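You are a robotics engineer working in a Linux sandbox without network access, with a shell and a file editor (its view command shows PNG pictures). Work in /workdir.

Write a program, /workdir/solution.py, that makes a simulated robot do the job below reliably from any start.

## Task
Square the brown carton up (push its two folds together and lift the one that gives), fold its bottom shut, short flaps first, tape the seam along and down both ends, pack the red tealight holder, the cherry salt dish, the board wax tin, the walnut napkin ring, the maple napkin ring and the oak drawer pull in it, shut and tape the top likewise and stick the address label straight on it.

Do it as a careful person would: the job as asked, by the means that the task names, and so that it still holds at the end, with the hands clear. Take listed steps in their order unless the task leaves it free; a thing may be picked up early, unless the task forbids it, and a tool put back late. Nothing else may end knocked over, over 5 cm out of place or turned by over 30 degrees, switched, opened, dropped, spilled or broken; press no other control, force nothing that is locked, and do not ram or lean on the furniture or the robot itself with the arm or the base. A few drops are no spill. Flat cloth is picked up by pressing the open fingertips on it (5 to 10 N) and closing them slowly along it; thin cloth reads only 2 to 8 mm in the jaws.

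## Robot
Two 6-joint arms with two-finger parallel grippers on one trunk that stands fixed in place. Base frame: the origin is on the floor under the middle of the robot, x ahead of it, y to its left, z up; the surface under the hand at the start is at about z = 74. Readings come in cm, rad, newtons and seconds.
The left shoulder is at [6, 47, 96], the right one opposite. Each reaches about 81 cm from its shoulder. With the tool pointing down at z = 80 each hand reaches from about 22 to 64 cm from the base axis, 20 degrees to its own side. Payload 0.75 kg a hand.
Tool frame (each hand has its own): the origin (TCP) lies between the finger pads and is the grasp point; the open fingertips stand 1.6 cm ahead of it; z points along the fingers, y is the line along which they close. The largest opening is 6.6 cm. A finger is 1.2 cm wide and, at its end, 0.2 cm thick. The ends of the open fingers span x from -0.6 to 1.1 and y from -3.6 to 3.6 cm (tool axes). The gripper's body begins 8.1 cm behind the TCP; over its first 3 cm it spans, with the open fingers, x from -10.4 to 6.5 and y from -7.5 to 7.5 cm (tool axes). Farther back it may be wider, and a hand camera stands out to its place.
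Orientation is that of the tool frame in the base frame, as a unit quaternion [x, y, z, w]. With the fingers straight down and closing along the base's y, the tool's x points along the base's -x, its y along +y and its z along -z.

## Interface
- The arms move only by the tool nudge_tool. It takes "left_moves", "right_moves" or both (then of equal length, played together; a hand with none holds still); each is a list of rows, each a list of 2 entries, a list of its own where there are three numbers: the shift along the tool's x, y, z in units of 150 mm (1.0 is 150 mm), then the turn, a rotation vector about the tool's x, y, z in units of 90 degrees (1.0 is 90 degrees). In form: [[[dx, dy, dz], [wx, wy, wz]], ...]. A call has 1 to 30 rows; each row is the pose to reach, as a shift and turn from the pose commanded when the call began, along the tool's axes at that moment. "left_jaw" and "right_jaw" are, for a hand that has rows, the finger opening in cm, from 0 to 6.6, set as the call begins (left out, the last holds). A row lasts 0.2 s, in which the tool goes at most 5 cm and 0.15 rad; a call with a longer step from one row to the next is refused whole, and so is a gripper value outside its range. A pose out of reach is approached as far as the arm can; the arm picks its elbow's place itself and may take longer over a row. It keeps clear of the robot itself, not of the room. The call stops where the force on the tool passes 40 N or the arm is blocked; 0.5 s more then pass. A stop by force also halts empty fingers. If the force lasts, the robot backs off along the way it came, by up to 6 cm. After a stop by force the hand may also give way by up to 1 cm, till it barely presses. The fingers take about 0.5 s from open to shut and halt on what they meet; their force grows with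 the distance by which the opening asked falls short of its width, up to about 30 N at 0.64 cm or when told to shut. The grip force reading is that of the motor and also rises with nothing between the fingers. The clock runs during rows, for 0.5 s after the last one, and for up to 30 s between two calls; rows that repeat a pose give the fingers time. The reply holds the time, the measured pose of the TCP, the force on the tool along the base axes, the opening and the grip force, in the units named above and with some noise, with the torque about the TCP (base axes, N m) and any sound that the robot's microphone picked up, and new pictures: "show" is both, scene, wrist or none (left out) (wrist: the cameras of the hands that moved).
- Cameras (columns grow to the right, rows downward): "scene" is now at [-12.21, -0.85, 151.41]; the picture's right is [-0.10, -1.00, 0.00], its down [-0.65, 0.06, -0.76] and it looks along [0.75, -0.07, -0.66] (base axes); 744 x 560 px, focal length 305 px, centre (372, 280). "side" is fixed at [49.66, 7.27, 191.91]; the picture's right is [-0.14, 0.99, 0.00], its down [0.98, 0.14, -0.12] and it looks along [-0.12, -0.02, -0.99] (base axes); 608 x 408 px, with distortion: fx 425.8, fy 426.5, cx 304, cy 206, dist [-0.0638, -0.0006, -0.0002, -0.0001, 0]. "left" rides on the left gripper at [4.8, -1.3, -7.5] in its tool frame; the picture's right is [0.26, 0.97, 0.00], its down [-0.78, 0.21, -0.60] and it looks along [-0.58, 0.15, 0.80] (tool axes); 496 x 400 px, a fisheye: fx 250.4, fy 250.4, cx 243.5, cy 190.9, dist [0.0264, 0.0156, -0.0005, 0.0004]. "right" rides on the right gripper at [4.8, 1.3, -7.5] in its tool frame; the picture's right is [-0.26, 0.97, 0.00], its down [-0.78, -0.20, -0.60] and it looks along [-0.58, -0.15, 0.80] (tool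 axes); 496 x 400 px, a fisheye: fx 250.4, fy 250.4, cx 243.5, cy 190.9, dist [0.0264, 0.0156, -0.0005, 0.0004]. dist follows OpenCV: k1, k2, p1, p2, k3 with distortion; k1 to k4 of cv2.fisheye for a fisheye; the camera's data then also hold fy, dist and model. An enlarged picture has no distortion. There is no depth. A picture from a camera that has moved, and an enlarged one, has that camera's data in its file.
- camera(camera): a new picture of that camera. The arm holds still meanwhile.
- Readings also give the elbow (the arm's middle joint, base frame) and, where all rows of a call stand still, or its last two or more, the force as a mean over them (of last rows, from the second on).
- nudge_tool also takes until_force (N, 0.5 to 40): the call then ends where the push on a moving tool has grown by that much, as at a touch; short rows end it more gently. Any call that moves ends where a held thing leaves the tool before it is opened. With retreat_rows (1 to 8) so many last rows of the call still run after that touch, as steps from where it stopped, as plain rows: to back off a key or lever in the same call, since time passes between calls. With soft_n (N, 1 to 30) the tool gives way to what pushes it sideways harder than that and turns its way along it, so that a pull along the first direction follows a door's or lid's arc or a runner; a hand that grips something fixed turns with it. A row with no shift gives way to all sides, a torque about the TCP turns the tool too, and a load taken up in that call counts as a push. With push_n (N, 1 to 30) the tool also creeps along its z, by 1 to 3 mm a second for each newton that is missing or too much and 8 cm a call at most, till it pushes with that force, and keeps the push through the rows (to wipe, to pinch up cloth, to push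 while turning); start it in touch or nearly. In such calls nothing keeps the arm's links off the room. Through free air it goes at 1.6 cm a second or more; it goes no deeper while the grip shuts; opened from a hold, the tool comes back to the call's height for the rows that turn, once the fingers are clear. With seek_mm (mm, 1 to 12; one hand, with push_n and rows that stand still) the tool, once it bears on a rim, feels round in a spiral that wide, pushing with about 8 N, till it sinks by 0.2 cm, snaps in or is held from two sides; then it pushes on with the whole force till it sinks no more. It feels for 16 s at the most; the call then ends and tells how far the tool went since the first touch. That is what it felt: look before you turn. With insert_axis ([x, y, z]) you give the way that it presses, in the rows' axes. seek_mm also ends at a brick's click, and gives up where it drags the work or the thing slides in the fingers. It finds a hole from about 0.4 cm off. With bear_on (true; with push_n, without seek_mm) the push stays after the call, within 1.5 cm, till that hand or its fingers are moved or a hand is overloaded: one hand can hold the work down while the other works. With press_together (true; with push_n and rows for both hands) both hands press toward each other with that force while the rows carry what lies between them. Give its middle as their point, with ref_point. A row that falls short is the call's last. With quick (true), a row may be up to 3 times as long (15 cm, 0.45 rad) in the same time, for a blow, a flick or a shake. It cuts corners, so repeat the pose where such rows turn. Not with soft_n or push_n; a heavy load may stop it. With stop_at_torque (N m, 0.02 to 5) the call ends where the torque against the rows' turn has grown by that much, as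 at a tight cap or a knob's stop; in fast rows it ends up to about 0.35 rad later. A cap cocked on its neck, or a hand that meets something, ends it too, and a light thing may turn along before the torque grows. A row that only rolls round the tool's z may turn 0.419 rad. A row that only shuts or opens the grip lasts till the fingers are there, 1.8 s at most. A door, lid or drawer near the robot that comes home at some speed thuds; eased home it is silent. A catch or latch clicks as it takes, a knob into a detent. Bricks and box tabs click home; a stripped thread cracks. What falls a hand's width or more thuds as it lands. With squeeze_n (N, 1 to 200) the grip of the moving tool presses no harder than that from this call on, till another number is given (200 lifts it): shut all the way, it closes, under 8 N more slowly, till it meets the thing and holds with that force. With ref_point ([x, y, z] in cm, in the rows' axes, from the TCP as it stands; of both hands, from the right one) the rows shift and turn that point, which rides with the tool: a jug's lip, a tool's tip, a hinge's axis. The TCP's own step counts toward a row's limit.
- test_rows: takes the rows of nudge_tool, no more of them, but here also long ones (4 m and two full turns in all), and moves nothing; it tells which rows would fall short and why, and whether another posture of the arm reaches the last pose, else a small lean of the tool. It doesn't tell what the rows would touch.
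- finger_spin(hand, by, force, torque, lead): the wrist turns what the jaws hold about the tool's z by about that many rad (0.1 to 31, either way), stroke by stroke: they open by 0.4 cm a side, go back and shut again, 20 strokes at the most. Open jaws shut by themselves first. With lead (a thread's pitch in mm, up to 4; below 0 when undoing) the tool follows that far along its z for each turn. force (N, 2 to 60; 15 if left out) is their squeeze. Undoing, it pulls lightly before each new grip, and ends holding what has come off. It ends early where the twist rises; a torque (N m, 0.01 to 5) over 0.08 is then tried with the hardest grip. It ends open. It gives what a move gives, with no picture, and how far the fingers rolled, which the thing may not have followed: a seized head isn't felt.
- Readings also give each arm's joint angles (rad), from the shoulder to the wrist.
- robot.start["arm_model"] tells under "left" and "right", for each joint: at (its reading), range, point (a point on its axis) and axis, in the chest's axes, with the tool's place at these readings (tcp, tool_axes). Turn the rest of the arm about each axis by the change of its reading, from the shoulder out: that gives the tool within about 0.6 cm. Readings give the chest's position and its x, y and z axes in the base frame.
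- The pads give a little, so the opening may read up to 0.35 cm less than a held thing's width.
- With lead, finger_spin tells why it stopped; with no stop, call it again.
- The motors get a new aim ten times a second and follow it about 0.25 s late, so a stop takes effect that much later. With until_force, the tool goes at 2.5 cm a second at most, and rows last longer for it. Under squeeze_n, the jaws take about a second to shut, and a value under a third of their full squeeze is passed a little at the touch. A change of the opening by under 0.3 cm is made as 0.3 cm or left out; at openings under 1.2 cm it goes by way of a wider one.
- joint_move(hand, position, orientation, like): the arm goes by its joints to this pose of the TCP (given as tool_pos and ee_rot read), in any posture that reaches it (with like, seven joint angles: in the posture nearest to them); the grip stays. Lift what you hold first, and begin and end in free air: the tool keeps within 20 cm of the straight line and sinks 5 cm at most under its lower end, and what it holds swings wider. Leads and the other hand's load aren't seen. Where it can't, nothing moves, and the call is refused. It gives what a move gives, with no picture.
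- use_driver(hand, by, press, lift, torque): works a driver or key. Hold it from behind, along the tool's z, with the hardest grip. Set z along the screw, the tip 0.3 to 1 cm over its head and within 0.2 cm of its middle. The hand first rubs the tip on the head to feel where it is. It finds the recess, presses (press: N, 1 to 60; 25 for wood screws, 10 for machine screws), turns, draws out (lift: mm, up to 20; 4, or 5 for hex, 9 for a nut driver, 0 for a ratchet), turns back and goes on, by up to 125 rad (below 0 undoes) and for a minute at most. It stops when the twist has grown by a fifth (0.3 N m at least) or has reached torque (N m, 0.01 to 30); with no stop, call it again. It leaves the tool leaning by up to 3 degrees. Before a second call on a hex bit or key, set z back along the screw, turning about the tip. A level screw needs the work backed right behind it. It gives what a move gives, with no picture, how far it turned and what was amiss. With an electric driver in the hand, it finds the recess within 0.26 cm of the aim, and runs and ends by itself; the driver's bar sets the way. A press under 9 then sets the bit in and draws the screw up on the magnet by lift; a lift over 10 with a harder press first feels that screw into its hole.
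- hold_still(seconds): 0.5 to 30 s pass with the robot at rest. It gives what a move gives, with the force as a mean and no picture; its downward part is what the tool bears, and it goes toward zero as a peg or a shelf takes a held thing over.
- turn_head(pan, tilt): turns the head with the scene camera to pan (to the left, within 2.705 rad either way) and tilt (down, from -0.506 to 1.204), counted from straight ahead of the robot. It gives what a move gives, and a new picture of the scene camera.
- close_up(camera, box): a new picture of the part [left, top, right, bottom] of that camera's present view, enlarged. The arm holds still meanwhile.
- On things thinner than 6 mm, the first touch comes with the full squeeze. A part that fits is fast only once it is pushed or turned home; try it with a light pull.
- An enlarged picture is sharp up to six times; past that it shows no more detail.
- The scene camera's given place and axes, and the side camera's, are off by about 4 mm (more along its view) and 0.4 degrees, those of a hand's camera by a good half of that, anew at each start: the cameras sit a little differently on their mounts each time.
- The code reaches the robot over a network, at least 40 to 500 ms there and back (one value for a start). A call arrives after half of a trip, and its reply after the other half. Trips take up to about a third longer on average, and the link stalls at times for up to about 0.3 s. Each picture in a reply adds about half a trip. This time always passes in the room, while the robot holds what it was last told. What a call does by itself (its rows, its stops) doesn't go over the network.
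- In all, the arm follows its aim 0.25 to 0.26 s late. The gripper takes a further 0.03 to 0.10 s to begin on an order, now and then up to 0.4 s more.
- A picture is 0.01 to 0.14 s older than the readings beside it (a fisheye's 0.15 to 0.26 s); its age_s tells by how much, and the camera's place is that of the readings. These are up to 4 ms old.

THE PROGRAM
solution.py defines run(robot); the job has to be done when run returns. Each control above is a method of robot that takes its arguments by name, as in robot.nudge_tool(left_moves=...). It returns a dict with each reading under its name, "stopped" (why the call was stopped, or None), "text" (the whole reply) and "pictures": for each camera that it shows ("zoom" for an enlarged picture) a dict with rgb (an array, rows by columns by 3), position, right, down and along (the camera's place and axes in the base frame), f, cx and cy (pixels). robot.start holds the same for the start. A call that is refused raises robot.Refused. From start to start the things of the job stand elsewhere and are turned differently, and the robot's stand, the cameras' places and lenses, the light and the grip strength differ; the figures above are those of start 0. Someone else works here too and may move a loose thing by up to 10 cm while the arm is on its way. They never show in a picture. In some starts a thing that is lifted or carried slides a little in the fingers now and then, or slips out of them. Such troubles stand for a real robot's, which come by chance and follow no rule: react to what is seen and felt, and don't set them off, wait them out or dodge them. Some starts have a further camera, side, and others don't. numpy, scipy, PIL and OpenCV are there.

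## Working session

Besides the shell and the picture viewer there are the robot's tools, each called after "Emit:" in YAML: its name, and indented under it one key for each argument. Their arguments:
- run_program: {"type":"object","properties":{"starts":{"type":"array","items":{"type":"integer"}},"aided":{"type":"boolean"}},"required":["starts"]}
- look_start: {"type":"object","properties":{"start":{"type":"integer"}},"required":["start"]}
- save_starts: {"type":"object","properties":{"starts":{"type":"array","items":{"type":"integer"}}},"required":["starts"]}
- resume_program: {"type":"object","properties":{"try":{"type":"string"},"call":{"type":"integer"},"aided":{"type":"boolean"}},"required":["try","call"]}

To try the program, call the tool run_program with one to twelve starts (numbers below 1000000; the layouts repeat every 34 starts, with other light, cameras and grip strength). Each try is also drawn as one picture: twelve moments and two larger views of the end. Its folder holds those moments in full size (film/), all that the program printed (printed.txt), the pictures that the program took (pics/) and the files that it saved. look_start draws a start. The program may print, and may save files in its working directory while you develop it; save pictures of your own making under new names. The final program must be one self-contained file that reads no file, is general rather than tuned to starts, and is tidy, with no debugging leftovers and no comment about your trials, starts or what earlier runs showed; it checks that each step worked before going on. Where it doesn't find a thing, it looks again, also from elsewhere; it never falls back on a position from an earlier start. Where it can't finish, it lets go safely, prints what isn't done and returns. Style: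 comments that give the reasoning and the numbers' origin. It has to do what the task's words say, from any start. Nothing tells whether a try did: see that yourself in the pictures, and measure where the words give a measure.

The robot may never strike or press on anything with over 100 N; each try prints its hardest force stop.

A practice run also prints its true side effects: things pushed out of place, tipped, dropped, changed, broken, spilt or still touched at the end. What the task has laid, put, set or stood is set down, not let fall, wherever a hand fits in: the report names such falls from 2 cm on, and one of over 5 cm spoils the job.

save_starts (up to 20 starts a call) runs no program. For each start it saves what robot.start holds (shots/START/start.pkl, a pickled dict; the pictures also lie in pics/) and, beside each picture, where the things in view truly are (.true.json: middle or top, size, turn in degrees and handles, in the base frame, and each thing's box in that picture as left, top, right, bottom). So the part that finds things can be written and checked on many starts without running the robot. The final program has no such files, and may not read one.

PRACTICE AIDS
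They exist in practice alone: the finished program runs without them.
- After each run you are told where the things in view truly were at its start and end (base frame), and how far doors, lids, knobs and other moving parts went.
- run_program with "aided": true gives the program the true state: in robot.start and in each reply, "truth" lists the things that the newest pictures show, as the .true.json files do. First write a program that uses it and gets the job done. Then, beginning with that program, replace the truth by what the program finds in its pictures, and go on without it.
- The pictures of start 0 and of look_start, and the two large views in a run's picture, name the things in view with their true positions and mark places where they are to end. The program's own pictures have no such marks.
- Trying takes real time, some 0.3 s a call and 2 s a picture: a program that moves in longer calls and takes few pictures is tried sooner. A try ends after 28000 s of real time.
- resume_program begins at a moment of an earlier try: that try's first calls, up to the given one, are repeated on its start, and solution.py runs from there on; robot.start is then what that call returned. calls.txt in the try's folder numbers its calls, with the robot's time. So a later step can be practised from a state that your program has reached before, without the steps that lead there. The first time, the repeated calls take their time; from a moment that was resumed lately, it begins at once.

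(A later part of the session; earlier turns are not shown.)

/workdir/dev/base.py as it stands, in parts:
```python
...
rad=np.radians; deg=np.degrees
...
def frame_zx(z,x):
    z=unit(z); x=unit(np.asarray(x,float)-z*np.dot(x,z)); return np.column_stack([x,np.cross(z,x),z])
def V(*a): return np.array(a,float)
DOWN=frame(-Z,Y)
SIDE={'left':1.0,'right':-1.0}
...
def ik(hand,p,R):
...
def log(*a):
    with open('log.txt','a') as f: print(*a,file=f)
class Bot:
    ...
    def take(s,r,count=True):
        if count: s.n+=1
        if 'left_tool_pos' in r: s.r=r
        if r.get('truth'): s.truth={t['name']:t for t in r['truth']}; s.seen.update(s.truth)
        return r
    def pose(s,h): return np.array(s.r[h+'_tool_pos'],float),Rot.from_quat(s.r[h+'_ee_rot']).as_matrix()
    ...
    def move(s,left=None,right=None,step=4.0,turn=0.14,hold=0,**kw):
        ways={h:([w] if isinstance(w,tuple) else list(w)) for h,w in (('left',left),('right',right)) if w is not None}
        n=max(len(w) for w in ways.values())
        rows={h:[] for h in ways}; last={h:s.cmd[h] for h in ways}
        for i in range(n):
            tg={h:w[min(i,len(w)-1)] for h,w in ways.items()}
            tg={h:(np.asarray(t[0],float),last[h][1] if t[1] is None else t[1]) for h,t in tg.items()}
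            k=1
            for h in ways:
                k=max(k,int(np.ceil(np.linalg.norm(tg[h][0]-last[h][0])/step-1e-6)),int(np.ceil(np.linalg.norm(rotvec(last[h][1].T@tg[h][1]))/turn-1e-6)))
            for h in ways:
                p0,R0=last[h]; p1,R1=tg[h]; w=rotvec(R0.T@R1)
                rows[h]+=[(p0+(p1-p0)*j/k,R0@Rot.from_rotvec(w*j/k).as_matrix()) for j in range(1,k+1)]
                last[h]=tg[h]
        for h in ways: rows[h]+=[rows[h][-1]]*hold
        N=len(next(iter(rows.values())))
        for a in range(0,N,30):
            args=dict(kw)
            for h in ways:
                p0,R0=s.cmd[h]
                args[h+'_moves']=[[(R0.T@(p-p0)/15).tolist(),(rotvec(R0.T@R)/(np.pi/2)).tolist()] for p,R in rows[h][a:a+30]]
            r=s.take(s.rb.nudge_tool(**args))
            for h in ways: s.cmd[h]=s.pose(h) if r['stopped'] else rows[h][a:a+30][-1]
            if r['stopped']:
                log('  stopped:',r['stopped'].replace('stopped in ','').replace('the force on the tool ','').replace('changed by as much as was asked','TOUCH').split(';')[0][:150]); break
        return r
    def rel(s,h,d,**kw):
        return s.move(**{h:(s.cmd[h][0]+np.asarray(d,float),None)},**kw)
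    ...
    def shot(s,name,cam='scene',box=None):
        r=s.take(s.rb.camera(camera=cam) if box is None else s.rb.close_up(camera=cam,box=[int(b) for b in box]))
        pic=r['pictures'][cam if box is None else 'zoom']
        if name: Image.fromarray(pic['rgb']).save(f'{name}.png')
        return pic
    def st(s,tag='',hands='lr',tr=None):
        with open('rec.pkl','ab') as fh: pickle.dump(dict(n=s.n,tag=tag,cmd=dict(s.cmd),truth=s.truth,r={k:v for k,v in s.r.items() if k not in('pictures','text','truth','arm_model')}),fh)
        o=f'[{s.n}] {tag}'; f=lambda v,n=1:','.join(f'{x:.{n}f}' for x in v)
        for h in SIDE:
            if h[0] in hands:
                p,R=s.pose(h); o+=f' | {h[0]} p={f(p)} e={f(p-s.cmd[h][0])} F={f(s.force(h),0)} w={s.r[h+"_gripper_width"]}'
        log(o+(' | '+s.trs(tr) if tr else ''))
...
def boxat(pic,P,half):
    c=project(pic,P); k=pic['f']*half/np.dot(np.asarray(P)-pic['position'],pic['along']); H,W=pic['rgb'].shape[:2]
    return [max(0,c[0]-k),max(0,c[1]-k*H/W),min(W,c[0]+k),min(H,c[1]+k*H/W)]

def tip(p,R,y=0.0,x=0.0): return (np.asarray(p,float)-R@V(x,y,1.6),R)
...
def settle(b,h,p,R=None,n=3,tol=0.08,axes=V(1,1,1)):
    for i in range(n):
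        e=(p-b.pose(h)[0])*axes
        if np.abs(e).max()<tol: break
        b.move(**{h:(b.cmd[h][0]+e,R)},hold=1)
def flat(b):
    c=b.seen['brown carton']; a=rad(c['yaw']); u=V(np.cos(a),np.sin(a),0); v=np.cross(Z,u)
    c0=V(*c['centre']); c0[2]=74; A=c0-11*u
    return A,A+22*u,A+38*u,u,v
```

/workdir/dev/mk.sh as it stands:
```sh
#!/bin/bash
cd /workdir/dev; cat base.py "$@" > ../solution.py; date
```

```bash
cd /workdir && dev/L; python3 dev/util.py 4 400 'k*.png' s.png
```

```text
runs/016_start27
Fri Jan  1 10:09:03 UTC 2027
[1]  | l p=36.5,32.4,87.3 e=-0.3,0.2,-0.0 F=-3,1,0 w=0.0 | r p=37.7,-11.4,87.9 e=0.2,0.1,0.6 F=0,-0,1 w=0.0
[2]  | l p=37.2,32.2,77.8 e=0.4,-0.0,0.4 F=1,-0,1 w=0.0 | r p=37.5,-11.3,77.9 e=0.0,0.3,0.6 F=0,0,1 w=0.0
  stopped: row 1 (left hand): TOUCH
[3] down | l p=36.9,32.2,75.6 e=0.0,0.0,0.0 F=1,-1,4 w=0.0
  stopped: row 1 (right hand): TOUCH
[4] down | r p=37.4,-11.4,75.2 e=0.0,0.0,0.0 F=-2,-3,4 w=0.0
[7] -0.1 0.25 | l p=36.8,30.4,75.5 e=0.0,0.6,0.1 F=-3,4,2 w=0.0 | r p=37.8,-9.6,75.6 e=0.4,-0.5,0.1 F=-3,-5,2 w=0.0 | C [37.0, 18.7, 74.2] yaw -89 tilt 0 lw=2
[8]   sq | l p=37.9,30.2,75.5 e=2.2,3.7,-0.2 F=2,22,9 w=0.0 | r p=38.7,-9.5,75.5 e=3.5,-3.6,-0.7 F=-1,-20,5 w=0.0 | C [37.0, 18.6, 74.2] yaw -89 tilt 0 lw=2
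[9]   up | l p=37.9,30.2,75.5 e=2.2,4.1,-0.2 F=1,23,8 w=0.0 | r p=38.5,-9.5,75.6 e=3.3,-4.0,-1.9 F=1,-19,1 w=0.0 | C [37.0, 18.6, 74.2] yaw -89 tilt 0 lw=2
[10]   up | l p=37.9,30.0,75.5 e=2.2,4.3,-0.2 F=-1,24,10 w=0.0 | r p=38.5,-9.6,76.1 e=3.3,-4.5,-2.6 F=0,-20,-4 w=0.0 | C [36.8, 18.4, 74.2] yaw -90 tilt 0 lw=4
  stopped: row 3 (left hand): the arm was blocked (hand on something outside)
[11]   up | l p=38.0,30.1,75.6 e=0.0,0.0,0.0 F=-2,0,0 w=0.0 | r p=38.8,-9.6,77.3 e=0.0,0.0,0.0 F=-1,-1,2 w=0.0 | C [36.9, 18.4, 74.2] yaw -90 tilt 0 lw=5
[17] -0.1 0.05 | l p=36.7,30.1,75.6 e=-0.2,0.3,0.2 F=-4,4,4 w=0.0 | r p=37.3,-9.7,75.4 e=0.4,-0.5,0.2 F=-4,-6,4 w=0.0 | C [36.9, 18.5, 74.2] yaw -90 tilt 0 lw=2
[18]   sq | l p=37.5,29.8,75.6 e=1.8,3.3,-0.2 F=-5,24,14 w=0.0 | r p=38.4,-9.6,75.5 e=3.7,-3.8,-0.5 F=-1,-22,10 w=0.0 | C [37.5, 18.4, 74.2] yaw -91 tilt 0 lw=2
[19]   up | l p=37.5,29.8,75.6 e=1.8,3.7,-0.2 F=-7,26,16 w=0.0 | r p=38.1,-9.6,75.6 e=3.4,-4.1,-1.7 F=-1,-22,3 w=0.0 | C [37.5, 18.3, 74.2] yaw -91 tilt 0 lw=2
[20]   up | l p=37.5,29.7,75.6 e=1.8,4.0,-0.2 F=-7,28,18 w=0.0 | r p=37.7,-9.5,75.8 e=3.0,-4.5,-2.6 F=0,-21,-2 w=0.0 | C [37.5, 18.3, 74.2] yaw -91 tilt 0 lw=2
[21]   up | l p=37.6,29.7,75.6 e=2.0,4.4,-0.1 F=-8,30,19 w=0.0 | r p=37.8,-9.4,76.8 e=3.1,-4.8,-2.9 F=-1,-24,-2 w=0.0 | C [37.6, 18.2, 74.2] yaw -91 tilt 0 lw=5
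  stopped: row 3 (left hand): the arm was blocked (hand on something outside)
[24]   up | l p=37.8,29.6,75.7 e=0.0,0.0,0.0 F=-0,1,5 w=0.0 | r p=38.3,-9.5,77.8 e=0.0,0.0,0.0 F=-0,-3,1 w=0.0 | C [37.8, 18.2, 74.4] yaw -91 tilt 1 lw=6
5
```

```bash
cd /workdir
cd dev && cat > e2.py <<'EOF'
def square(b):
    A,B,C,u,v=flat(b)
    def RLf(t): return frame_zx(-Z*np.cos(t)+u*np.sin(t),-u)
    def RRf(t): return frame_zx(-Z*np.cos(t)-u*np.sin(t),u)
    RL=RLf(rad(30)); RR=RRf(rad(36))
    b.move(left=[tip(A-2*u+12*Z,RL),tip(A-2*u+2*Z,RL)],right=[tip(C+2*u+12*Z,RR),tip(C+2*u+2*Z,RR)],left_jaw=0,right_jaw=0); b.st()
    z0={}
    for h in SIDE:
        b.rel(h,-4*Z,until_force=8); b.st('down',h[0]); z0[h]=b.pose(h)[0][2]
    pl=tip(A-2*u,RL)[0]; pr=tip(C+2*u,RR)[0]; pl[2]=z0['left']-0.1; pr[2]=z0['right']+0.2
    b.move(left=(pl,None),right=(pr,None))
    b.move(left=(pl+2.4*u,None),right=(pr-2.4*u,None),step=0.5); b.st('touch',tr='lw')
    cl=b.pose('left')[0]+RL@V(-0.5,0,1.6); cr=b.pose('right')[0]+RR@V(-0.5,0,1.6)
    dl=3.6*u+0.3*Z-1.2*v; dr=-4.2*u+0.8*Z-2.2*v
    b.move(left=tip(cl+dl,RL,x=-0.5),right=tip(cr+dr,RR,x=-0.5),step=0.5); b.st('  sq',tr='lw')
    dr=dr+2.4*Z-0.6*u
    b.move(right=tip(cr+dr+1.5*Z,RR,x=-0.5),step=0.5); b.st('  up',tr='lw')
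    Bh=cr-16*u-0.56*Z
    for ths in [(10,15,20),(30,40),(50,60),(70,80)]:
        L=[];Rr=[]
        for th in ths:
            s=np.interp(th,[7,20,40],[1,0.4,0.2]); t=rad(th)
            L.append(tip(cl+dl*s,RLf(rad(np.interp(th,[20,70],[30,47]))),x=0.5*0-0.5)); L[-1][0][2]+=0.85*(np.sin(rad(np.interp(th,[20,70],[30,47])))-0.5)
            Rr.append(tip(Bh+16*(u*np.cos(t)+Z*np.sin(t))+dr*s*V(1,1,0)+Z*dr[2]*s*np.interp(th,[20,50],[1,0]),RRf(rad(np.interp(th,[30,80],[36,25]))),x=-0.5))
        b.move(left=L,right=Rr,step=1); b.st(f'  arc {th}',tr='lw')
        if th in(40,80): b.shot(f'a{th}','scene',b.box)
    return u,v
def run(robot):
    b=Bot(robot)
    A,B,C,u,v=flat(b)
    b.box=boxat(robot.start['pictures']['scene'],B+8*Z,32)
    square(b)
    b.rel('right',2*u+1*Z,step=0.5); b.st('rel',tr='lw')
    b.rb.hold_still(seconds=3); b.rel('right',2*u+1*Z,step=0.5); b.st('rel',tr='lw')
    b.shot('s','scene',b.box)
EOF
./mk.sh e2.py
```

```text
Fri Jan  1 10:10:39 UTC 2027
```

Emit:
run_program:
  starts: [27]
  aided: true

```text
start 27: the program ran to its end; ended at 32 s after 17 calls; force stops 1, the hardest at 40 N; side effects: carton right is still touched; carton back is still touched; carton left is still touched; order dish is still touched; picture: runs/017_start27/film.png
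truly, at the start (base frame, cm): brown carton middle [37.0, 18.4, 74.2], turned -89.0 degrees; red tealight holder middle [51.9, 47.2, 76.9], turned -100.0 degrees; brown carton inside top [32.6, 18.3, 82.3], turned -89.0 degrees; cherry salt dish middle [33.2, 41.6, 76.7], turned -100.0 degrees; board wax tin middle [50.4, 38.6, 76.3], turned -100.0 degrees; walnut napkin ring middle [34.8, 50.3, 76.7], turned -100.0 degrees; maple napkin ring middle [41.8, 40.1, 76.7], turned -100.0 degrees; oak drawer pull middle [43.4, 48.7, 76.9], turned -100.0 degrees; address label middle [49.7, -41.0, 81.5], turned -90.0 degrees; brown carton back bottom flap middle [28.3, 2.2, 75.1], turned to 0.0 degrees (shut 90.0, open 0.0); brown carton back wall middle [37.4, 2.4, 75.1], turned to 178.0 degrees (shut 90.0, open 0.0); brown carton back top flap middle [46.5, 2.6, 75.1], turned to 0.0 degrees (shut 90.0, open 0.0); brown carton front bottom flap middle [27.9, 18.2, 74.2], turned to 0.0 degrees (shut 90.0, open 0.0); brown carton left bottom flap middle [28.2, 21.2, 74.8], turned to 0.0 degrees (shut 90.0, open 0.0); brown carton left wall middle [37.0, 21.4, 74.8], turned to 2.0 degrees (shut 90.0, open 0.0); brown carton front top flap middle [46.2, 18.6, 74.2], turned to 0.0 degrees (shut 90.0, open 0.0)
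truly, at the end (base frame, cm): brown carton middle [37.5, 20.0, 76.0], turned -92.0 degrees; red tealight holder middle [51.9, 47.2, 76.9], turned -100.0 degrees; brown carton inside top [32.6, 21.0, 83.9], turned -92.0 degrees; cherry salt dish middle [33.9, 42.7, 78.0], turned -113.0 degrees; board wax tin middle [50.4, 38.6, 76.3], turned -100.0 degrees; walnut napkin ring middle [34.8, 50.3, 76.7], turned -100.0 degrees; maple napkin ring middle [42.2, 40.5, 76.7], turned -100.0 degrees; oak drawer pull middle [43.4, 48.8, 76.9], turned -100.0 degrees; address label middle [49.7, -41.0, 81.5], turned -90.0 degrees; brown carton left wall middle [37.4, 26.6, 81.8], turned to 49.2 degrees (shut 90.0, open 0.0); brown carton right wall middle [36.6, 4.4, 83.7], turned to 49.2 degrees (shut 90.0, open 0.0); brown carton left top flap middle [46.1, 26.3, 82.3], turned to 0.0 degrees (shut 90.0, open 0.0); brown carton right top flap middle [45.3, 4.1, 84.2], turned to -0.0 degrees (shut 90.0, open 0.0); brown carton back wall middle [36.4, 10.9, 89.4], turned to 130.8 degrees (shut 90.0, open 0.0); brown carton left bottom flap middle [28.6, 26.8, 81.2], turned to 0.0 degrees (shut 90.0, open 0.0); order board middle [42.6, 44.4, 74.6], turned -100.0 degrees
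truly, parts that move: brown carton back bottom flap turns from 90 (shut) to 0 (open) degrees: 0 at the start, 0 to 0 on the way, 0 at the end; brown carton back wall turns from 90 (shut) to 0 (open) degrees: 178 at the start, 109 to 178 on the way, 130.8 at the end; brown carton back top flap turns from 90 (shut) to 0 (open) degrees: 0 at the start, 0 to 0 on the way, 0 at the end; brown carton front bottom flap turns from 90 (shut) to 0 (open) degrees: 0 at the start, 0 to 0 on the way, 0 at the end; brown carton left bottom flap turns from 90 (shut) to 0 (open) degrees: 0 at the start, 0 to 0 on the way, 0 at the end; brown carton left wall turns from 90 (shut) to 0 (open) degrees: 2 at the start, 2 to 71 on the way, 49.2 at the end; brown carton front top flap turns from 90 (shut) to 0 (open) degrees: 0 at the start, 0 to 0 on the way, 0 at the end; brown carton left top flap turns from 90 (shut) to 0 (open) degrees: 0 at the start, 0 to 0 on the way, 0 at the end
```

```bash
cd /workdir && dev/L; python3 dev/util.py 3 520 'a*.png' s.png
```

```text
runs/017_start27
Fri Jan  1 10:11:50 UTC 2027
[1]  | l p=37.1,32.3,77.7 e=0.4,0.1,0.4 F=1,1,1 w=0.0 | r p=37.6,-11.2,78.0 e=0.1,0.3,0.7 F=1,0,1 w=0.0
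  stopped: row 1 (left hand): TOUCH
[2] down | l p=36.9,32.3,75.5 e=0.0,0.0,0.0 F=3,-1,2 w=0.0
  stopped: row 1 (right hand): TOUCH
[3] down | r p=37.5,-11.3,75.2 e=0.0,0.0,0.0 F=-1,-1,4 w=0.0
  stopped: row 5 (left hand): passed its limit at 40 N (the readings are from after the stop)
[5] touch | l p=37.0,32.1,75.5 e=0.0,0.0,0.0 F=-0,-1,1 w=0.0 | r p=37.6,-10.0,75.6 e=0.0,0.0,0.0 F=1,1,-1 w=0.0 | C [37.0, 18.5, 74.2] yaw -89 tilt 0 lw=2
[6]   sq | l p=36.9,31.0,75.5 e=1.0,2.5,-0.3 F=-0,16,5 w=0.0 | r p=36.9,-8.7,75.5 e=1.6,-2.9,-1.0 F=-2,-14,1 w=0.0 | C [37.3, 19.4, 74.3] yaw -91 tilt 1 lw=2
[7]   up | l p=36.9,31.0,75.5 e=1.0,2.5,-0.3 F=1,15,3 w=0.0 | r p=36.9,-8.2,78.6 e=1.6,-2.9,-1.8 F=0,-13,-3 w=0.0 | C [37.3, 19.3, 74.3] yaw -91 tilt 1 lw=13
[8]   arc 20 | l p=36.5,31.1,75.6 e=-0.1,0.5,-0.0 F=-2,4,0 w=0.0 | r p=36.6,-8.1,80.5 e=-0.1,-0.9,-1.3 F=0,-4,-2 w=0.0 | C [36.9, 19.5, 75.4] yaw -91 tilt 5 lw=7
[9]   arc 40 | l p=36.8,31.8,75.6 e=0.1,0.3,0.1 F=-1,2,3 w=0.0 | r p=37.3,-6.5,84.2 e=0.3,-1.2,-1.4 F=-0,-3,-2 w=0.0 | C [37.5, 20.3, 76.6] yaw -91 tilt 10 lw=6
[11]   arc 60 | l p=37.1,32.5,75.5 e=0.4,0.9,0.0 F=-2,7,2 w=0.0 | r p=38.5,-2.8,89.0 e=1.6,-1.8,-0.0 F=-3,-9,2 w=0.0 | C [38.2, 20.9, 76.2] yaw -89 tilt 8 lw=29
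[12]   arc 80 | l p=36.8,31.8,75.7 e=0.0,0.2,0.3 F=-2,-0,9 w=0.0 | r p=37.4,3.5,91.1 e=0.5,-0.9,0.0 F=-4,-8,0 w=0.0 | C [37.7, 20.0, 74.7] yaw -91 tilt 2 lw=71
[14] rel | l p=36.8,31.8,75.7 e=0.1,0.1,0.3 F=-3,0,7 w=0.0 | r p=37.1,1.9,90.8 e=0.2,-0.4,-1.3 F=4,4,-0 w=0.0 | C [37.5, 20.0, 74.9] yaw -92 tilt 3 lw=63
[15] rel | l p=36.9,31.8,75.6 e=0.1,0.1,0.2 F=-2,-0,4 w=0.0 | r p=37.1,0.0,91.9 e=0.1,-0.3,-1.2 F=4,5,0 w=0.0 | C [37.5, 20.0, 76.0] yaw -92 tilt 7 lw=49
3
```

View /tmp/m.png

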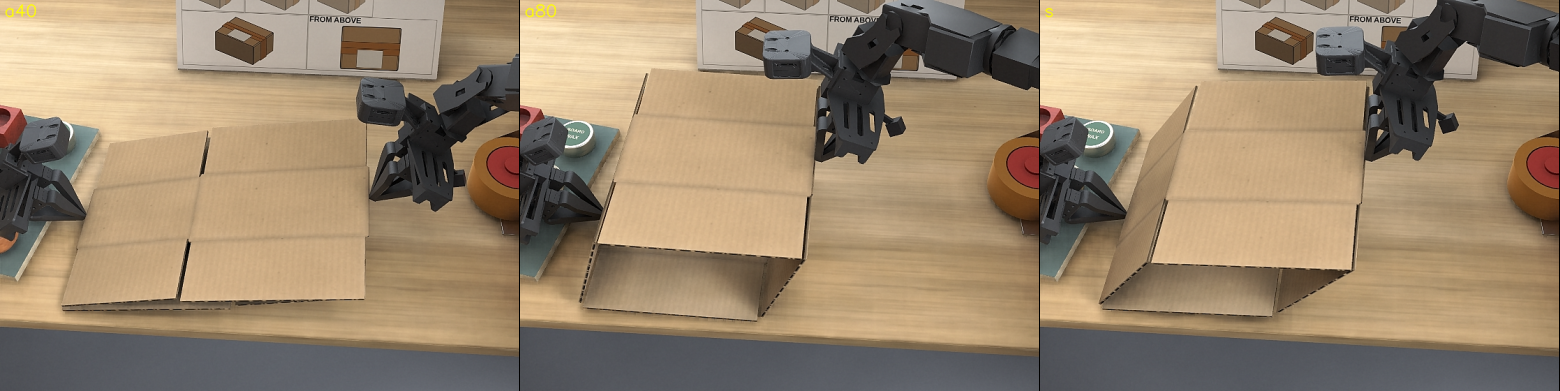

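```bash
cd /workdir/dev && cat > e2.py <<'EOF'
def square(b):
    A,B,C,u,v=flat(b)
    def RLf(t): return frame_zx(-Z*np.cos(t)+u*np.sin(t),-u)
    def RRf(t): return frame_zx(-Z*np.cos(t)-u*np.sin(t),u)
    RL=RLf(rad(27)); RR=RRf(rad(30))
    b.move(left=[tip(A-2*u+12*Z,RL),tip(A-2*u+2*Z,RL)],right=[tip(C+2*u+12*Z,RR),tip(C+2*u+2*Z,RR)],left_jaw=0,right_jaw=0); b.st()
    z0={}
    for h in SIDE:
        b.rel(h,-4*Z,until_force=8); b.st('down',h[0]); z0[h]=b.pose(h)[0][2]
    pl=tip(A-2*u,RL)[0]; pr=tip(C+2*u,RR)[0]; pl[2]=z0['left']+0.1; pr[2]=z0['right']+0.3
    b.move(left=(pl,None),right=(pr,None))
    b.move(left=(pl+2.4*u,None),right=(pr-2.4*u,None),step=0.5); b.st('touch',tr='lw')
    cl=b.pose('left')[0]+RL@V(-0.5,0,1.6); cr=b.pose('right')[0]+RR@V(-0.5,0,1.6)
    dl=3.3*u+0.1*Z-1.2*v; dr=-3.9*u+0.8*Z-2.0*v
    b.move(left=tip(cl+dl,RL,x=-0.5),right=tip(cr+dr,RR,x=-0.5),step=0.5); b.st('  sq',tr='lw')
    dr=dr+2.2*Z-0.6*u
    b.move(right=tip(cr+dr+1.5*Z,RR,x=-0.5),step=0.5); b.st('  up',tr='lw')
    Bh=cr-16*u-0.56*Z
    def arc(th): return Bh+16*(u*np.cos(rad(th))+Z*np.sin(rad(th)))
    for ths in [(10,15,20),(30,40),(50,60),(68,)]:
        L=[];Rr=[]
        for th in ths:
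            s=np.interp(th,[7,20,40,70],[1,0.7,0.55,0.4])
            L.append(tip(cl+dl*s,RL,x=-0.5))
            Rr.append(tip(arc(th)+dr*s*V(1,1,0)+Z*dr[2]*s*np.interp(th,[20,70],[1,0.3]),RRf(rad(np.interp(th,[30,70],[30,20]))),x=-0.5))
        b.move(left=L,right=Rr,step=1); b.st(f'  arc {th}',tr='lw')
    b.shot('a0','scene',b.box)
    off=b.cmd['right'][0]+b.cmd['right'][1]@V(-0.5,0,1.6)-arc(th)
    b.move(right=tip(arc(72)+off*V(1,1,0),RRf(rad(15)),x=-0.5),step=1,hold=3,push_n=8); b.st('  push',tr='lw')
    b.move(left=[(b.cmd['left'][0]-4*u+1*Z,None),(b.cmd['left'][0]-16*u+14*Z,DOWN)],step=2); b.st('  left away',tr='lw')
    for ths in [(80,90),(100,110),(120,130)]:
        b.cmd['right']=b.cmd['right']
        b.move(right=[tip(arc(th)+off*V(1,1,0)*0.6,RRf(rad(10)),x=-0.5) for th in ths],step=1); b.st(f'  arc {ths[-1]}',tr='lw')
    b.shot('a1','scene',b.box)
    for ths in [(120,110),(100,90),(80,70)]:
        b.move(right=[tip(arc(th)+1.5*Z,RRf(rad(10)),x=-0.5) for th in ths],step=1); b.st(f'  back {ths[-1]}',tr='lw')
    return u,v
def run(robot):
    b=Bot(robot)
    A,B,C,u,v=flat(b)
    b.box=boxat(robot.start['pictures']['scene'],B+8*Z,32)
    square(b)
    b.rel('right',3*u+5*Z,step=0.5); b.st('rel',tr='lw')
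    b.take(b.rb.hold_still(seconds=10)); b.st('rel',tr='lw')
    b.shot('s','scene',b.box)
EOF
./mk.sh e2.py
```

```text
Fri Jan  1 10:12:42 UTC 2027
```

Emit:
run_program:
  starts: [27]
  aided: true

```text
start 27: the program ran to its end; ended at 53 s after 24 calls; force stops 0; side effects: none; picture: runs/018_start27/film.png
truly, at the start (base frame, cm): brown carton middle [37.0, 18.4, 74.2], turned -89.0 degrees; red tealight holder middle [51.9, 47.2, 76.9], turned -100.0 degrees; brown carton inside top [32.6, 18.3, 82.3], turned -89.0 degrees; cherry salt dish middle [33.2, 41.6, 76.7], turned -100.0 degrees; board wax tin middle [50.4, 38.6, 76.3], turned -100.0 degrees; walnut napkin ring middle [34.8, 50.3, 76.7], turned -100.0 degrees; maple napkin ring middle [41.8, 40.1, 76.7], turned -100.0 degrees; oak drawer pull middle [43.4, 48.7, 76.9], turned -100.0 degrees; address label middle [49.7, -41.0, 81.5], turned -90.0 degrees; brown carton back bottom flap middle [28.3, 2.2, 75.1], turned to 0.0 degrees (shut 90.0, open 0.0); brown carton back wall middle [37.4, 2.4, 75.1], turned to 178.0 degrees (shut 90.0, open 0.0); brown carton back top flap middle [46.5, 2.6, 75.1], turned to 0.0 degrees (shut 90.0, open 0.0); brown carton front bottom flap middle [27.9, 18.2, 74.2], turned to 0.0 degrees (shut 90.0, open 0.0); brown carton left bottom flap middle [28.2, 21.2, 74.8], turned to 0.0 degrees (shut 90.0, open 0.0); brown carton left wall middle [37.0, 21.4, 74.8], turned to 2.0 degrees (shut 90.0, open 0.0); brown carton front top flap middle [46.2, 18.6, 74.2], turned to 0.0 degrees (shut 90.0, open 0.0)
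truly, at the end (base frame, cm): brown carton middle [37.2, 22.7, 74.2], turned -89.0 degrees; red tealight holder middle [51.9, 47.2, 76.9], turned -100.0 degrees; brown carton inside top [32.7, 22.7, 82.3], turned -89.0 degrees; cherry salt dish middle [33.2, 41.6, 76.7], turned -100.0 degrees; board wax tin middle [50.4, 38.6, 76.3], turned -100.0 degrees; walnut napkin ring middle [34.8, 50.3, 76.7], turned -100.0 degrees; maple napkin ring middle [41.8, 40.1, 76.7], turned -100.0 degrees; oak drawer pull middle [43.4, 48.7, 76.9], turned -100.0 degrees; address label middle [49.7, -41.0, 81.5], turned -90.0 degrees; order board middle [42.6, 44.4, 74.6], turned -100.0 degrees; brown carton left wall middle [37.1, 27.0, 78.7], turned to 31.3 degrees (shut 90.0, open 0.0); brown carton left bottom flap middle [28.4, 26.9, 78.7], turned to 0.0 degrees (shut 90.0, open 0.0); brown carton left top flap middle [45.8, 27.1, 78.6], turned to 1.1 degrees (shut 90.0, open 0.0); red tape gun middle [43.0, -27.0, 76.9], turned 0.0 degrees; brown carton front bottom flap middle [28.0, 22.6, 74.2], turned to 0.0 degrees (shut 90.0, open 0.0); brown carton right wall middle [37.5, 4.8, 78.4], turned to 31.3 degrees (shut 90.0, open 0.0)
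truly, parts that move: brown carton back bottom flap turns from 90 (shut) to 0 (open) degrees: 0 at the start, 0 to 0 on the way, 0 at the end; brown carton back wall turns from 90 (shut) to 0 (open) degrees: 178 at the start, 95.8 to 178 on the way, 148.7 at the end; brown carton back top flap turns from 90 (shut) to 0 (open) degrees: 0 at the start, 0 to 0 on the way, 0 at the end; brown carton front bottom flap turns from 90 (shut) to 0 (open) degrees: 0 at the start, 0 to 0 on the way, 0 at the end; brown carton left bottom flap turns from 90 (shut) to 0 (open) degrees: 0 at the start, 0 to 0 on the way, 0 at the end; brown carton left wall turns from 90 (shut) to 0 (open) degrees: 2 at the start, 2 to 84.1 on the way, 31.3 at the end; brown carton front top flap turns from 90 (shut) to 0 (open) degrees: 0 at the start, 0 to 0 on the way, 0 at the end; brown carton left top flap turns from 90 (shut) to 0 (open) degrees: 0 at the start, 0 to 1.1 on the way, 1.1 at the end
```

```bash
cd /workdir && dev/L; python3 dev/util.py 3 520 'a*.png' s.png
```

```text
runs/018_start27
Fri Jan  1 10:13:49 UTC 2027
[1]  | l p=37.1,32.2,77.8 e=0.4,0.1,0.3 F=1,1,1 w=0.0 | r p=37.6,-11.1,78.1 e=0.1,0.3,0.7 F=1,0,1 w=0.0
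  stopped: row 1 (left hand): TOUCH
[2] down | l p=36.8,32.3,75.6 e=0.0,0.0,0.0 F=1,-0,4 w=0.0
  stopped: row 1 (right hand): TOUCH
[3] down | r p=37.5,-11.2,75.5 e=0.0,0.0,0.0 F=-2,-2,5 w=0.0
[5] touch | l p=36.6,30.2,75.7 e=-0.2,0.4,0.1 F=-3,2,3 w=0.0 | r p=37.8,-9.3,75.8 e=0.3,-0.3,0.0 F=-4,-5,2 w=0.0 | C [37.1, 18.6, 74.2] yaw -89 tilt 0 lw=2
[6]   sq | l p=37.0,29.9,75.7 e=1.5,3.1,-0.1 F=-5,22,14 w=0.0 | r p=38.9,-9.2,76.0 e=3.2,-3.7,-0.6 F=-2,-21,4 w=0.0 | C [37.4, 18.4, 74.2] yaw -89 tilt 0 lw=2
[7]   up | l p=37.0,29.9,75.7 e=1.6,3.1,-0.1 F=-4,23,14 w=0.0 | r p=38.5,-8.9,77.8 e=2.8,-4.1,-2.5 F=-1,-18,-3 w=0.0 | C [37.4, 18.4, 74.7] yaw -89 tilt 3 lw=2
[8]   arc 20 | l p=37.0,29.9,75.8 e=1.2,2.1,-0.0 F=1,14,6 w=0.0 | r p=38.5,-8.0,81.1 e=2.2,-2.8,-1.7 F=0,-12,-1 w=0.0 | C [37.5, 18.4, 74.2] yaw -89 tilt 0 lw=20
[9]   arc 40 | l p=37.0,30.1,75.8 e=1.0,1.7,-0.0 F=0,12,4 w=0.0 | r p=38.6,-5.1,85.8 e=2.1,-2.1,-1.0 F=0,-11,4 w=0.0 | C [37.5, 18.4, 74.2] yaw -89 tilt 0 lw=39
[10]   arc 60 | l p=36.8,29.9,75.8 e=0.7,1.2,0.0 F=-0,6,1 w=0.0 | r p=37.8,0.1,90.2 e=1.1,-0.8,0.3 F=-2,-8,3 w=0.0 | C [37.3, 18.0, 74.2] yaw -88 tilt 0 lw=64
[11]   arc 68 | l p=36.8,29.8,75.8 e=0.6,1.0,0.1 F=0,6,2 w=0.0 | r p=37.7,2.1,91.0 e=1.0,-0.6,0.3 F=-3,-8,2 w=0.0 | C [37.3, 17.9, 74.2] yaw -88 tilt 0 lw=72
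[13]   push | l p=36.8,29.9,75.8 e=0.6,1.1,0.0 F=-1,6,2 w=0.0 | r p=38.2,3.5,91.4 e=1.5,-0.5,0.6 F=-3,-10,9 w=0.0 | C [37.3, 17.9, 74.2] yaw -88 tilt 0 lw=76
[14]   left away | l p=35.4,44.7,89.2 e=-0.5,-0.1,-0.6 F=1,-1,-3 w=0.0 | r p=38.2,3.5,91.4 e=1.5,-0.4,0.6 F=-3,-7,8 w=0.0 | C [37.3, 17.9, 74.2] yaw -88 tilt 0
[15]   arc 90 | l p=35.5,44.7,89.2 e=-0.4,-0.1,-0.6 F=0,-0,-3 w=0.0 | r p=38.0,5.9,91.9 e=1.0,-2.4,0.3 F=-2,-5,8 w=0.0 | C [37.3, 17.9, 74.2] yaw -88 tilt 0
[16]   arc 110 | l p=35.5,44.7,89.2 e=-0.4,-0.1,-0.5 F=-0,-0,-3 w=0.0 | r p=38.0,6.0,91.9 e=1.1,-7.8,1.3 F=-1,-4,8 w=0.0 | C [37.3, 17.9, 74.2] yaw -88 tilt 0
[17]   arc 130 | l p=35.5,44.7,89.3 e=-0.4,-0.1,-0.5 F=1,0,-3 w=0.0 | r p=37.5,6.3,91.9 e=0.8,-12.2,4.1 F=-1,-4,9 w=0.0 | C [37.3, 17.9, 74.2] yaw -88 tilt 0
[19]   back 110 | l p=35.6,44.7,89.3 e=-0.3,-0.1,-0.5 F=0,0,-3 w=0.0 | r p=37.5,0.4,93.8 e=0.1,-12.2,1.7 F=6,7,1 w=0.0 | C [37.2, 22.7, 74.2] yaw -89 tilt 0 lw=31
[20]   back 90 | l p=35.6,44.7,89.3 e=-0.3,-0.1,-0.4 F=1,0,-2 w=0.0 | r p=37.6,-4.9,95.0 e=0.2,-12.1,1.9 F=4,6,1 w=0.0 | C [37.2, 22.7, 74.2] yaw -89 tilt 0 lw=31
[21]   back 70 | l p=35.6,44.7,89.4 e=-0.3,-0.1,-0.4 F=2,-0,-2 w=0.0 | r p=37.8,-10.4,94.3 e=0.2,-12.1,2.1 F=5,4,0 w=0.0 | C [37.2, 22.7, 74.2] yaw -89 tilt 0 lw=31
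[22] rel | l p=35.6,44.7,89.4 e=-0.2,-0.1,-0.4 F=1,-0,-2 w=0.0 | r p=37.7,-13.5,98.9 e=0.1,-12.2,1.8 F=0,1,-2 w=0.0 | C [37.2, 22.7, 74.2] yaw -89 tilt 0 lw=31
[23] rel | l p=35.7,44.8,89.6 e=-0.2,-0.0,-0.2 F=0,-0,-0 w=0.0 | r p=37.7,-13.5,99.2 e=0.1,-12.2,2.1 F=2,2,-0 w=0.0 | C [37.2, 22.7, 74.2] yaw -89 tilt 0 lw=31
3
```

View /tmp/m.png

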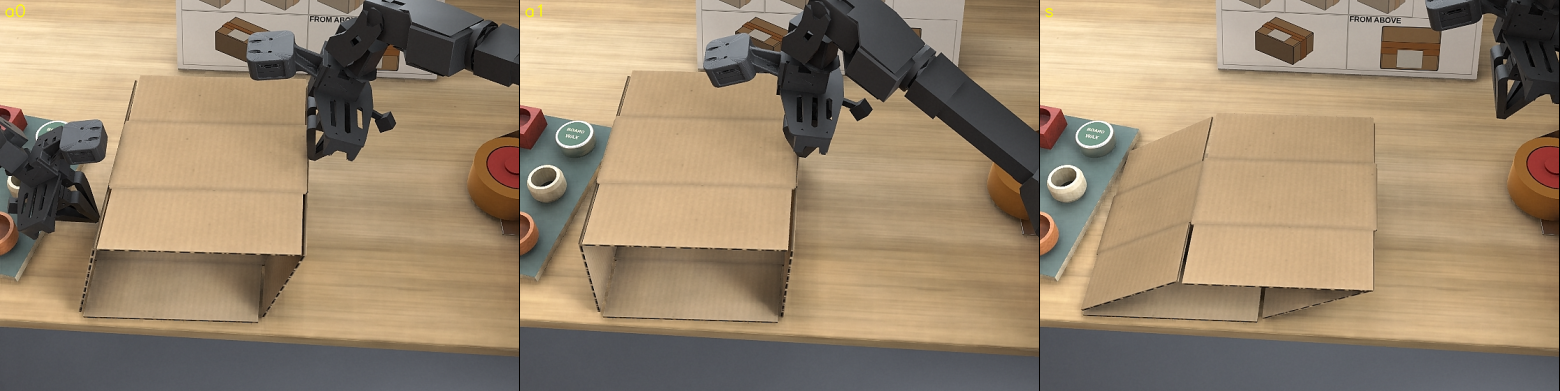

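```bash
cd /workdir/dev && python3 - <<'EOF'
s=open('base.py').read()
s=s.replace("""        for h in ways: rows[h]+=[rows[h][-1]]*hold
""","""        for h in ways:
            bad=[i for i,(p,R) in enumerate(rows[h]) if not ik(h,p,R)]
            if bad: log(f'  UNREACHABLE {h} rows {bad[0]}..{bad[-1]} of {len(rows[h])}',rows[h][bad[0]][0]); raise SystemExit
        for h in ways: rows[h]+=[rows[h][-1]]*hold
""")
s=s.replace("if r.get('truth'): s.truth={t['name']:t for t in r['truth']}; s.seen.update(s.truth)","if r.get('truth'): s.truth={t['name']:t for t in r['truth']}; s.seen.update(s.truth)")
open('base.py','w').write(s)
s=open('e2.py').read()
s=s[:s.index("    b.shot('a0'")]
s=s.replace("for ths in [(10,15,20),(30,40),(50,60),(68,)]:","for ths in [(10,15,20,30,40,50,60,68)]:")
s=s.replace("            L.append(tip(cl+dl*s,RL,x=-0.5))","            sh=np.interp(th,[20,68],[0,12])*u\n            L.append(tip(cl+dl*s+sh+np.interp(th,[20,30],[0,0.1])*Z,RL,x=-0.5))").replace("tip(arc(th)+dr*s*V(1,1,0)","tip(arc(th)+sh+dr*s*V(1,1,0)")
s+='''    Bh=Bh+12*u
    b.shot('a0','scene',b.box)
    off=b.cmd['right'][0]+b.cmd['right'][1]@V(-0.5,0,1.6)-arc(th)
    b.move(right=tip(arc(72)+off*V(1,1,0),RRf(rad(15)),x=-0.5),step=1,hold=3,push_n=8); b.st('  push',tr='lw')
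    b.move(left=[(b.cmd['left'][0]-4*u+1*Z,None),(b.cmd['left'][0]-24*u+14*Z,DOWN)],step=2); b.st('  left away',tr='lw')
    b.shot(None)
    for ths in [(80,90),(100,110),(120,130),(140,150)]:
        b.move(right=[tip(arc(th)+off*V(1,1,0)*0.6-np.interp(th,[90,120],[0,0.6])*Z,RRf(rad(np.interp(th,[90,130],[15,30]))),x=-0.5) for th in ths],step=1); b.st(f'  arc {ths[-1]}',tr='lw')
    b.shot('a1','scene',b.box)
    for ths in [(140,130,120,110),(100,90),(80,70)]:
        b.move(right=[tip(arc(th)+2.5*Z,RRf(rad(np.interp(th,[90,130],[15,30]))),x=-0.5) for th in ths],step=1); b.st(f'  back {ths[-1]}',tr='lw')
    return u,v
def run(robot):
    b=Bot(robot)
    A,B,C,u,v=flat(b)
    b.box=boxat(robot.start['pictures']['scene'],B+8*Z+6*u,32)
    square(b)
    b.rel('right',3*u+5*Z,step=0.5); b.st('rel',tr='lw')
    b.take(b.rb.hold_still(seconds=20)); b.st('rel',tr='lw')
    b.shot('s','scene',b.box)
'''
open('e2.py','w').write(s)
EOF
./mk.sh e2.py
```

```text
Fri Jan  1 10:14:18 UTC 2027
```

Emit:
run_program:
  starts: [27]
  aided: true

```text
start 27: the program ran to its end; ended at 66 s after 23 calls; force stops 0; side effects: none; picture: runs/019_start27/film.png
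truly, at the start (base frame, cm): brown carton middle [37.0, 18.4, 74.2], turned -89.0 degrees; red tealight holder middle [51.9, 47.2, 76.9], turned -100.0 degrees; brown carton inside top [32.6, 18.3, 82.3], turned -89.0 degrees; cherry salt dish middle [33.2, 41.6, 76.7], turned -100.0 degrees; board wax tin middle [50.4, 38.6, 76.3], turned -100.0 degrees; walnut napkin ring middle [34.8, 50.3, 76.7], turned -100.0 degrees; maple napkin ring middle [41.8, 40.1, 76.7], turned -100.0 degrees; oak drawer pull middle [43.4, 48.7, 76.9], turned -100.0 degrees; address label middle [49.7, -41.0, 81.5], turned -90.0 degrees; brown carton back bottom flap middle [28.3, 2.2, 75.1], turned to 0.0 degrees (shut 90.0, open 0.0); brown carton back wall middle [37.4, 2.4, 75.1], turned to 178.0 degrees (shut 90.0, open 0.0); brown carton back top flap middle [46.5, 2.6, 75.1], turned to 0.0 degrees (shut 90.0, open 0.0); brown carton front bottom flap middle [27.9, 18.2, 74.2], turned to 0.0 degrees (shut 90.0, open 0.0); brown carton left bottom flap middle [28.2, 21.2, 74.8], turned to 0.0 degrees (shut 90.0, open 0.0); brown carton left wall middle [37.0, 21.4, 74.8], turned to 2.0 degrees (shut 90.0, open 0.0); brown carton front top flap middle [46.2, 18.6, 74.2], turned to 0.0 degrees (shut 90.0, open 0.0)
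truly, at the end (base frame, cm): brown carton middle [39.5, 13.0, 74.2], turned -90.0 degrees; red tealight holder middle [51.9, 47.2, 76.9], turned -100.0 degrees; brown carton inside top [35.0, 13.1, 82.3], turned -90.0 degrees; cherry salt dish middle [33.2, 41.6, 76.7], turned -100.0 degrees; board wax tin middle [50.4, 38.6, 76.3], turned -100.0 degrees; walnut napkin ring middle [34.8, 50.3, 76.7], turned -100.0 degrees; maple napkin ring middle [41.8, 40.1, 76.7], turned -100.0 degrees; oak drawer pull middle [43.4, 48.7, 76.9], turned -100.0 degrees; address label middle [49.7, -41.0, 81.5], turned -90.0 degrees; order board middle [42.6, 44.4, 74.6], turned -100.0 degrees; brown carton right wall middle [39.4, -6.0, 74.5], turned to 2.0 degrees (shut 90.0, open 0.0); brown carton back wall middle [39.4, -2.9, 75.1], turned to 178.0 degrees (shut 90.0, open 0.0); brown carton right bottom flap middle [30.6, -5.9, 74.5], turned to -0.1 degrees (shut 90.0, open 0.0); brown carton back bottom flap middle [30.3, -2.9, 75.1], turned to 0.4 degrees (shut 90.0, open 0.0); red tape gun middle [43.0, -27.0, 76.9], turned 0.0 degrees; brown carton right top flap middle [48.1, -6.0, 74.5], turned to -0.1 degrees (shut 90.0, open 0.0)
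truly, parts that move: brown carton back bottom flap turns from 90 (shut) to 0 (open) degrees: 0 at the start, 0 to 0.4 on the way, 0.4 at the end; brown carton back wall turns from 90 (shut) to 0 (open) degrees: 178 at the start, 177.9 to 178 on the way, 178 at the end; brown carton back top flap turns from 90 (shut) to 0 (open) degrees: 0 at the start, 0 to 0.4 on the way, 0.4 at the end; brown carton front bottom flap turns from 90 (shut) to 0 (open) degrees: 0 at the start, 0 to 0.1 on the way, 0.1 at the end; brown carton left bottom flap turns from 90 (shut) to 0 (open) degrees: 0 at the start, 0 to 0.3 on the way, 0.3 at the end; brown carton left wall turns from 90 (shut) to 0 (open) degrees: 2 at the start, 2 to 2.2 on the way, 2 at the end; brown carton front top flap turns from 90 (shut) to 0 (open) degrees: 0 at the start, 0 to 0.1 on the way, 0.1 at the end; brown carton left top flap turns from 90 (shut) to 0 (open) degrees: 0 at the start, 0 to 0.3 on the way, 0.3 at the end
```

```bash
cd /workdir && dev/L; python3 dev/util.py 3 520 'a*.png' s.png
```

```text
runs/019_start27
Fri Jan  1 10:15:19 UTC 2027
[1]  | l p=37.1,32.1,77.8 e=0.3,0.0,0.3 F=1,0,1 w=0.0 | r p=37.6,-11.1,78.1 e=0.1,0.3,0.7 F=1,0,1 w=0.0
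  stopped: row 1 (left hand): TOUCH
[2] down | l p=36.9,32.2,75.5 e=0.0,0.0,0.0 F=2,-1,3 w=0.0
  stopped: row 1 (right hand): TOUCH
[3] down | r p=37.6,-11.2,75.5 e=0.0,0.0,0.0 F=-1,-1,4 w=0.0
[5] touch | l p=36.6,30.3,75.6 e=-0.2,0.6,-0.0 F=-2,3,2 w=0.0 | r p=37.7,-9.3,75.8 e=0.3,-0.3,0.0 F=-4,-6,2 w=0.0 | C [37.0, 18.6, 74.2] yaw -89 tilt 0 lw=2
[6]   sq | l p=37.0,30.0,75.6 e=1.5,3.0,-0.1 F=-4,21,13 w=0.0 | r p=38.9,-9.2,76.0 e=3.2,-3.7,-0.6 F=-3,-20,2 w=0.0 | C [37.3, 18.4, 74.2] yaw -89 tilt 0 lw=2
[7]   up | l p=37.0,30.0,75.6 e=1.5,3.0,-0.1 F=-4,23,14 w=0.0 | r p=38.4,-8.9,77.9 e=2.8,-4.1,-2.4 F=-1,-18,-3 w=0.0 | C [37.3, 18.4, 74.7] yaw -89 tilt 3 lw=2
  stopped: row 19 (left hand): the arm was blocked (hand on something outside)
[8]   arc 68 | l p=39.6,22.8,75.8 e=0.0,0.0,0.0 F=3,-2,3 w=0.0 | r p=40.1,-13.2,89.4 e=0.0,0.0,0.0 F=2,-2,1 w=0.0 | C [39.6, 12.0, 77.9] yaw -91 tilt 20 lw=2
[10]   push | l p=39.7,23.2,75.8 e=0.1,0.3,-0.0 F=0,0,4 w=0.0 | r p=40.5,-12.6,89.2 e=0.3,-0.6,-1.5 F=-3,-8,2 w=0.0 | C [39.8, 12.3, 77.9] yaw -90 tilt 20 lw=2
[11]   left away | l p=38.6,47.0,89.1 e=-0.6,0.1,-0.7 F=0,0,-2 w=0.0 | r p=39.5,-11.4,89.1 e=-0.7,0.6,-1.6 F=-2,-2,1 w=0.0 | C [39.5, 13.0, 74.2] yaw -90 tilt 0
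[13]   arc 90 | l p=38.6,47.0,89.2 e=-0.6,0.2,-0.6 F=-0,-1,-3 w=0.0 | r p=38.5,-5.6,89.8 e=-0.7,0.6,-1.7 F=-3,-4,-1 w=0.0 | C [39.5, 13.0, 74.2] yaw -90 tilt 0
[14]   arc 110 | l p=38.6,47.0,89.2 e=-0.6,0.2,-0.6 F=-0,0,-2 w=0.0 | r p=38.4,-0.5,88.3 e=-0.7,0.4,-1.8 F=-3,-4,-0 w=0.0 | C [39.5, 13.0, 74.2] yaw -90 tilt 0
[15]   arc 130 | l p=38.7,47.0,89.2 e=-0.5,0.2,-0.5 F=0,-0,-2 w=0.0 | r p=38.4,4.2,85.2 e=-0.6,0.5,-1.7 F=-3,-4,0 w=0.0 | C [39.5, 13.0, 74.2] yaw -90 tilt 0 lw=2
[16]   arc 150 | l p=38.7,47.0,89.3 e=-0.5,0.2,-0.5 F=2,0,-1 w=0.0 | r p=38.3,7.9,80.9 e=-0.6,0.6,-1.8 F=-4,-6,1 w=0.0 | C [39.5, 13.0, 74.2] yaw -90 tilt 0 lw=2
[18]   back 110 | l p=38.7,47.0,89.3 e=-0.5,0.2,-0.5 F=1,-1,-1 w=0.0 | r p=36.9,1.2,90.1 e=-0.7,1.0,-2.8 F=3,5,-1 w=0.0 | C [39.5, 13.0, 74.2] yaw -90 tilt 0 lw=2
[19]   back 90 | l p=38.7,47.0,89.4 e=-0.4,0.2,-0.4 F=1,1,-1 w=0.0 | r p=37.2,-4.0,91.5 e=-0.5,1.0,-2.6 F=3,5,-1 w=0.0 | C [39.5, 13.0, 74.2] yaw -90 tilt 0 lw=2
[20]   back 70 | l p=38.7,47.0,89.4 e=-0.4,0.2,-0.4 F=0,-0,-1 w=0.0 | r p=37.3,-9.7,90.6 e=-0.5,0.7,-2.5 F=3,5,-0 w=0.0 | C [39.5, 13.0, 74.2] yaw -90 tilt 0
[21] rel | l p=38.8,47.0,89.4 e=-0.4,0.2,-0.4 F=1,-0,-1 w=0.0 | r p=37.4,-12.6,95.6 e=-0.4,0.9,-2.5 F=2,3,-1 w=0.0 | C [39.5, 13.0, 74.2] yaw -90 tilt 0 lw=2
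[22] rel | l p=38.8,47.1,89.5 e=-0.4,0.2,-0.3 F=0,0,0 w=0.0 | r p=37.3,-12.7,95.9 e=-0.5,0.8,-2.2 F=1,2,-0 w=0.0 | C [39.5, 13.0, 74.2] yaw -90 tilt 0 lw=2
3
```

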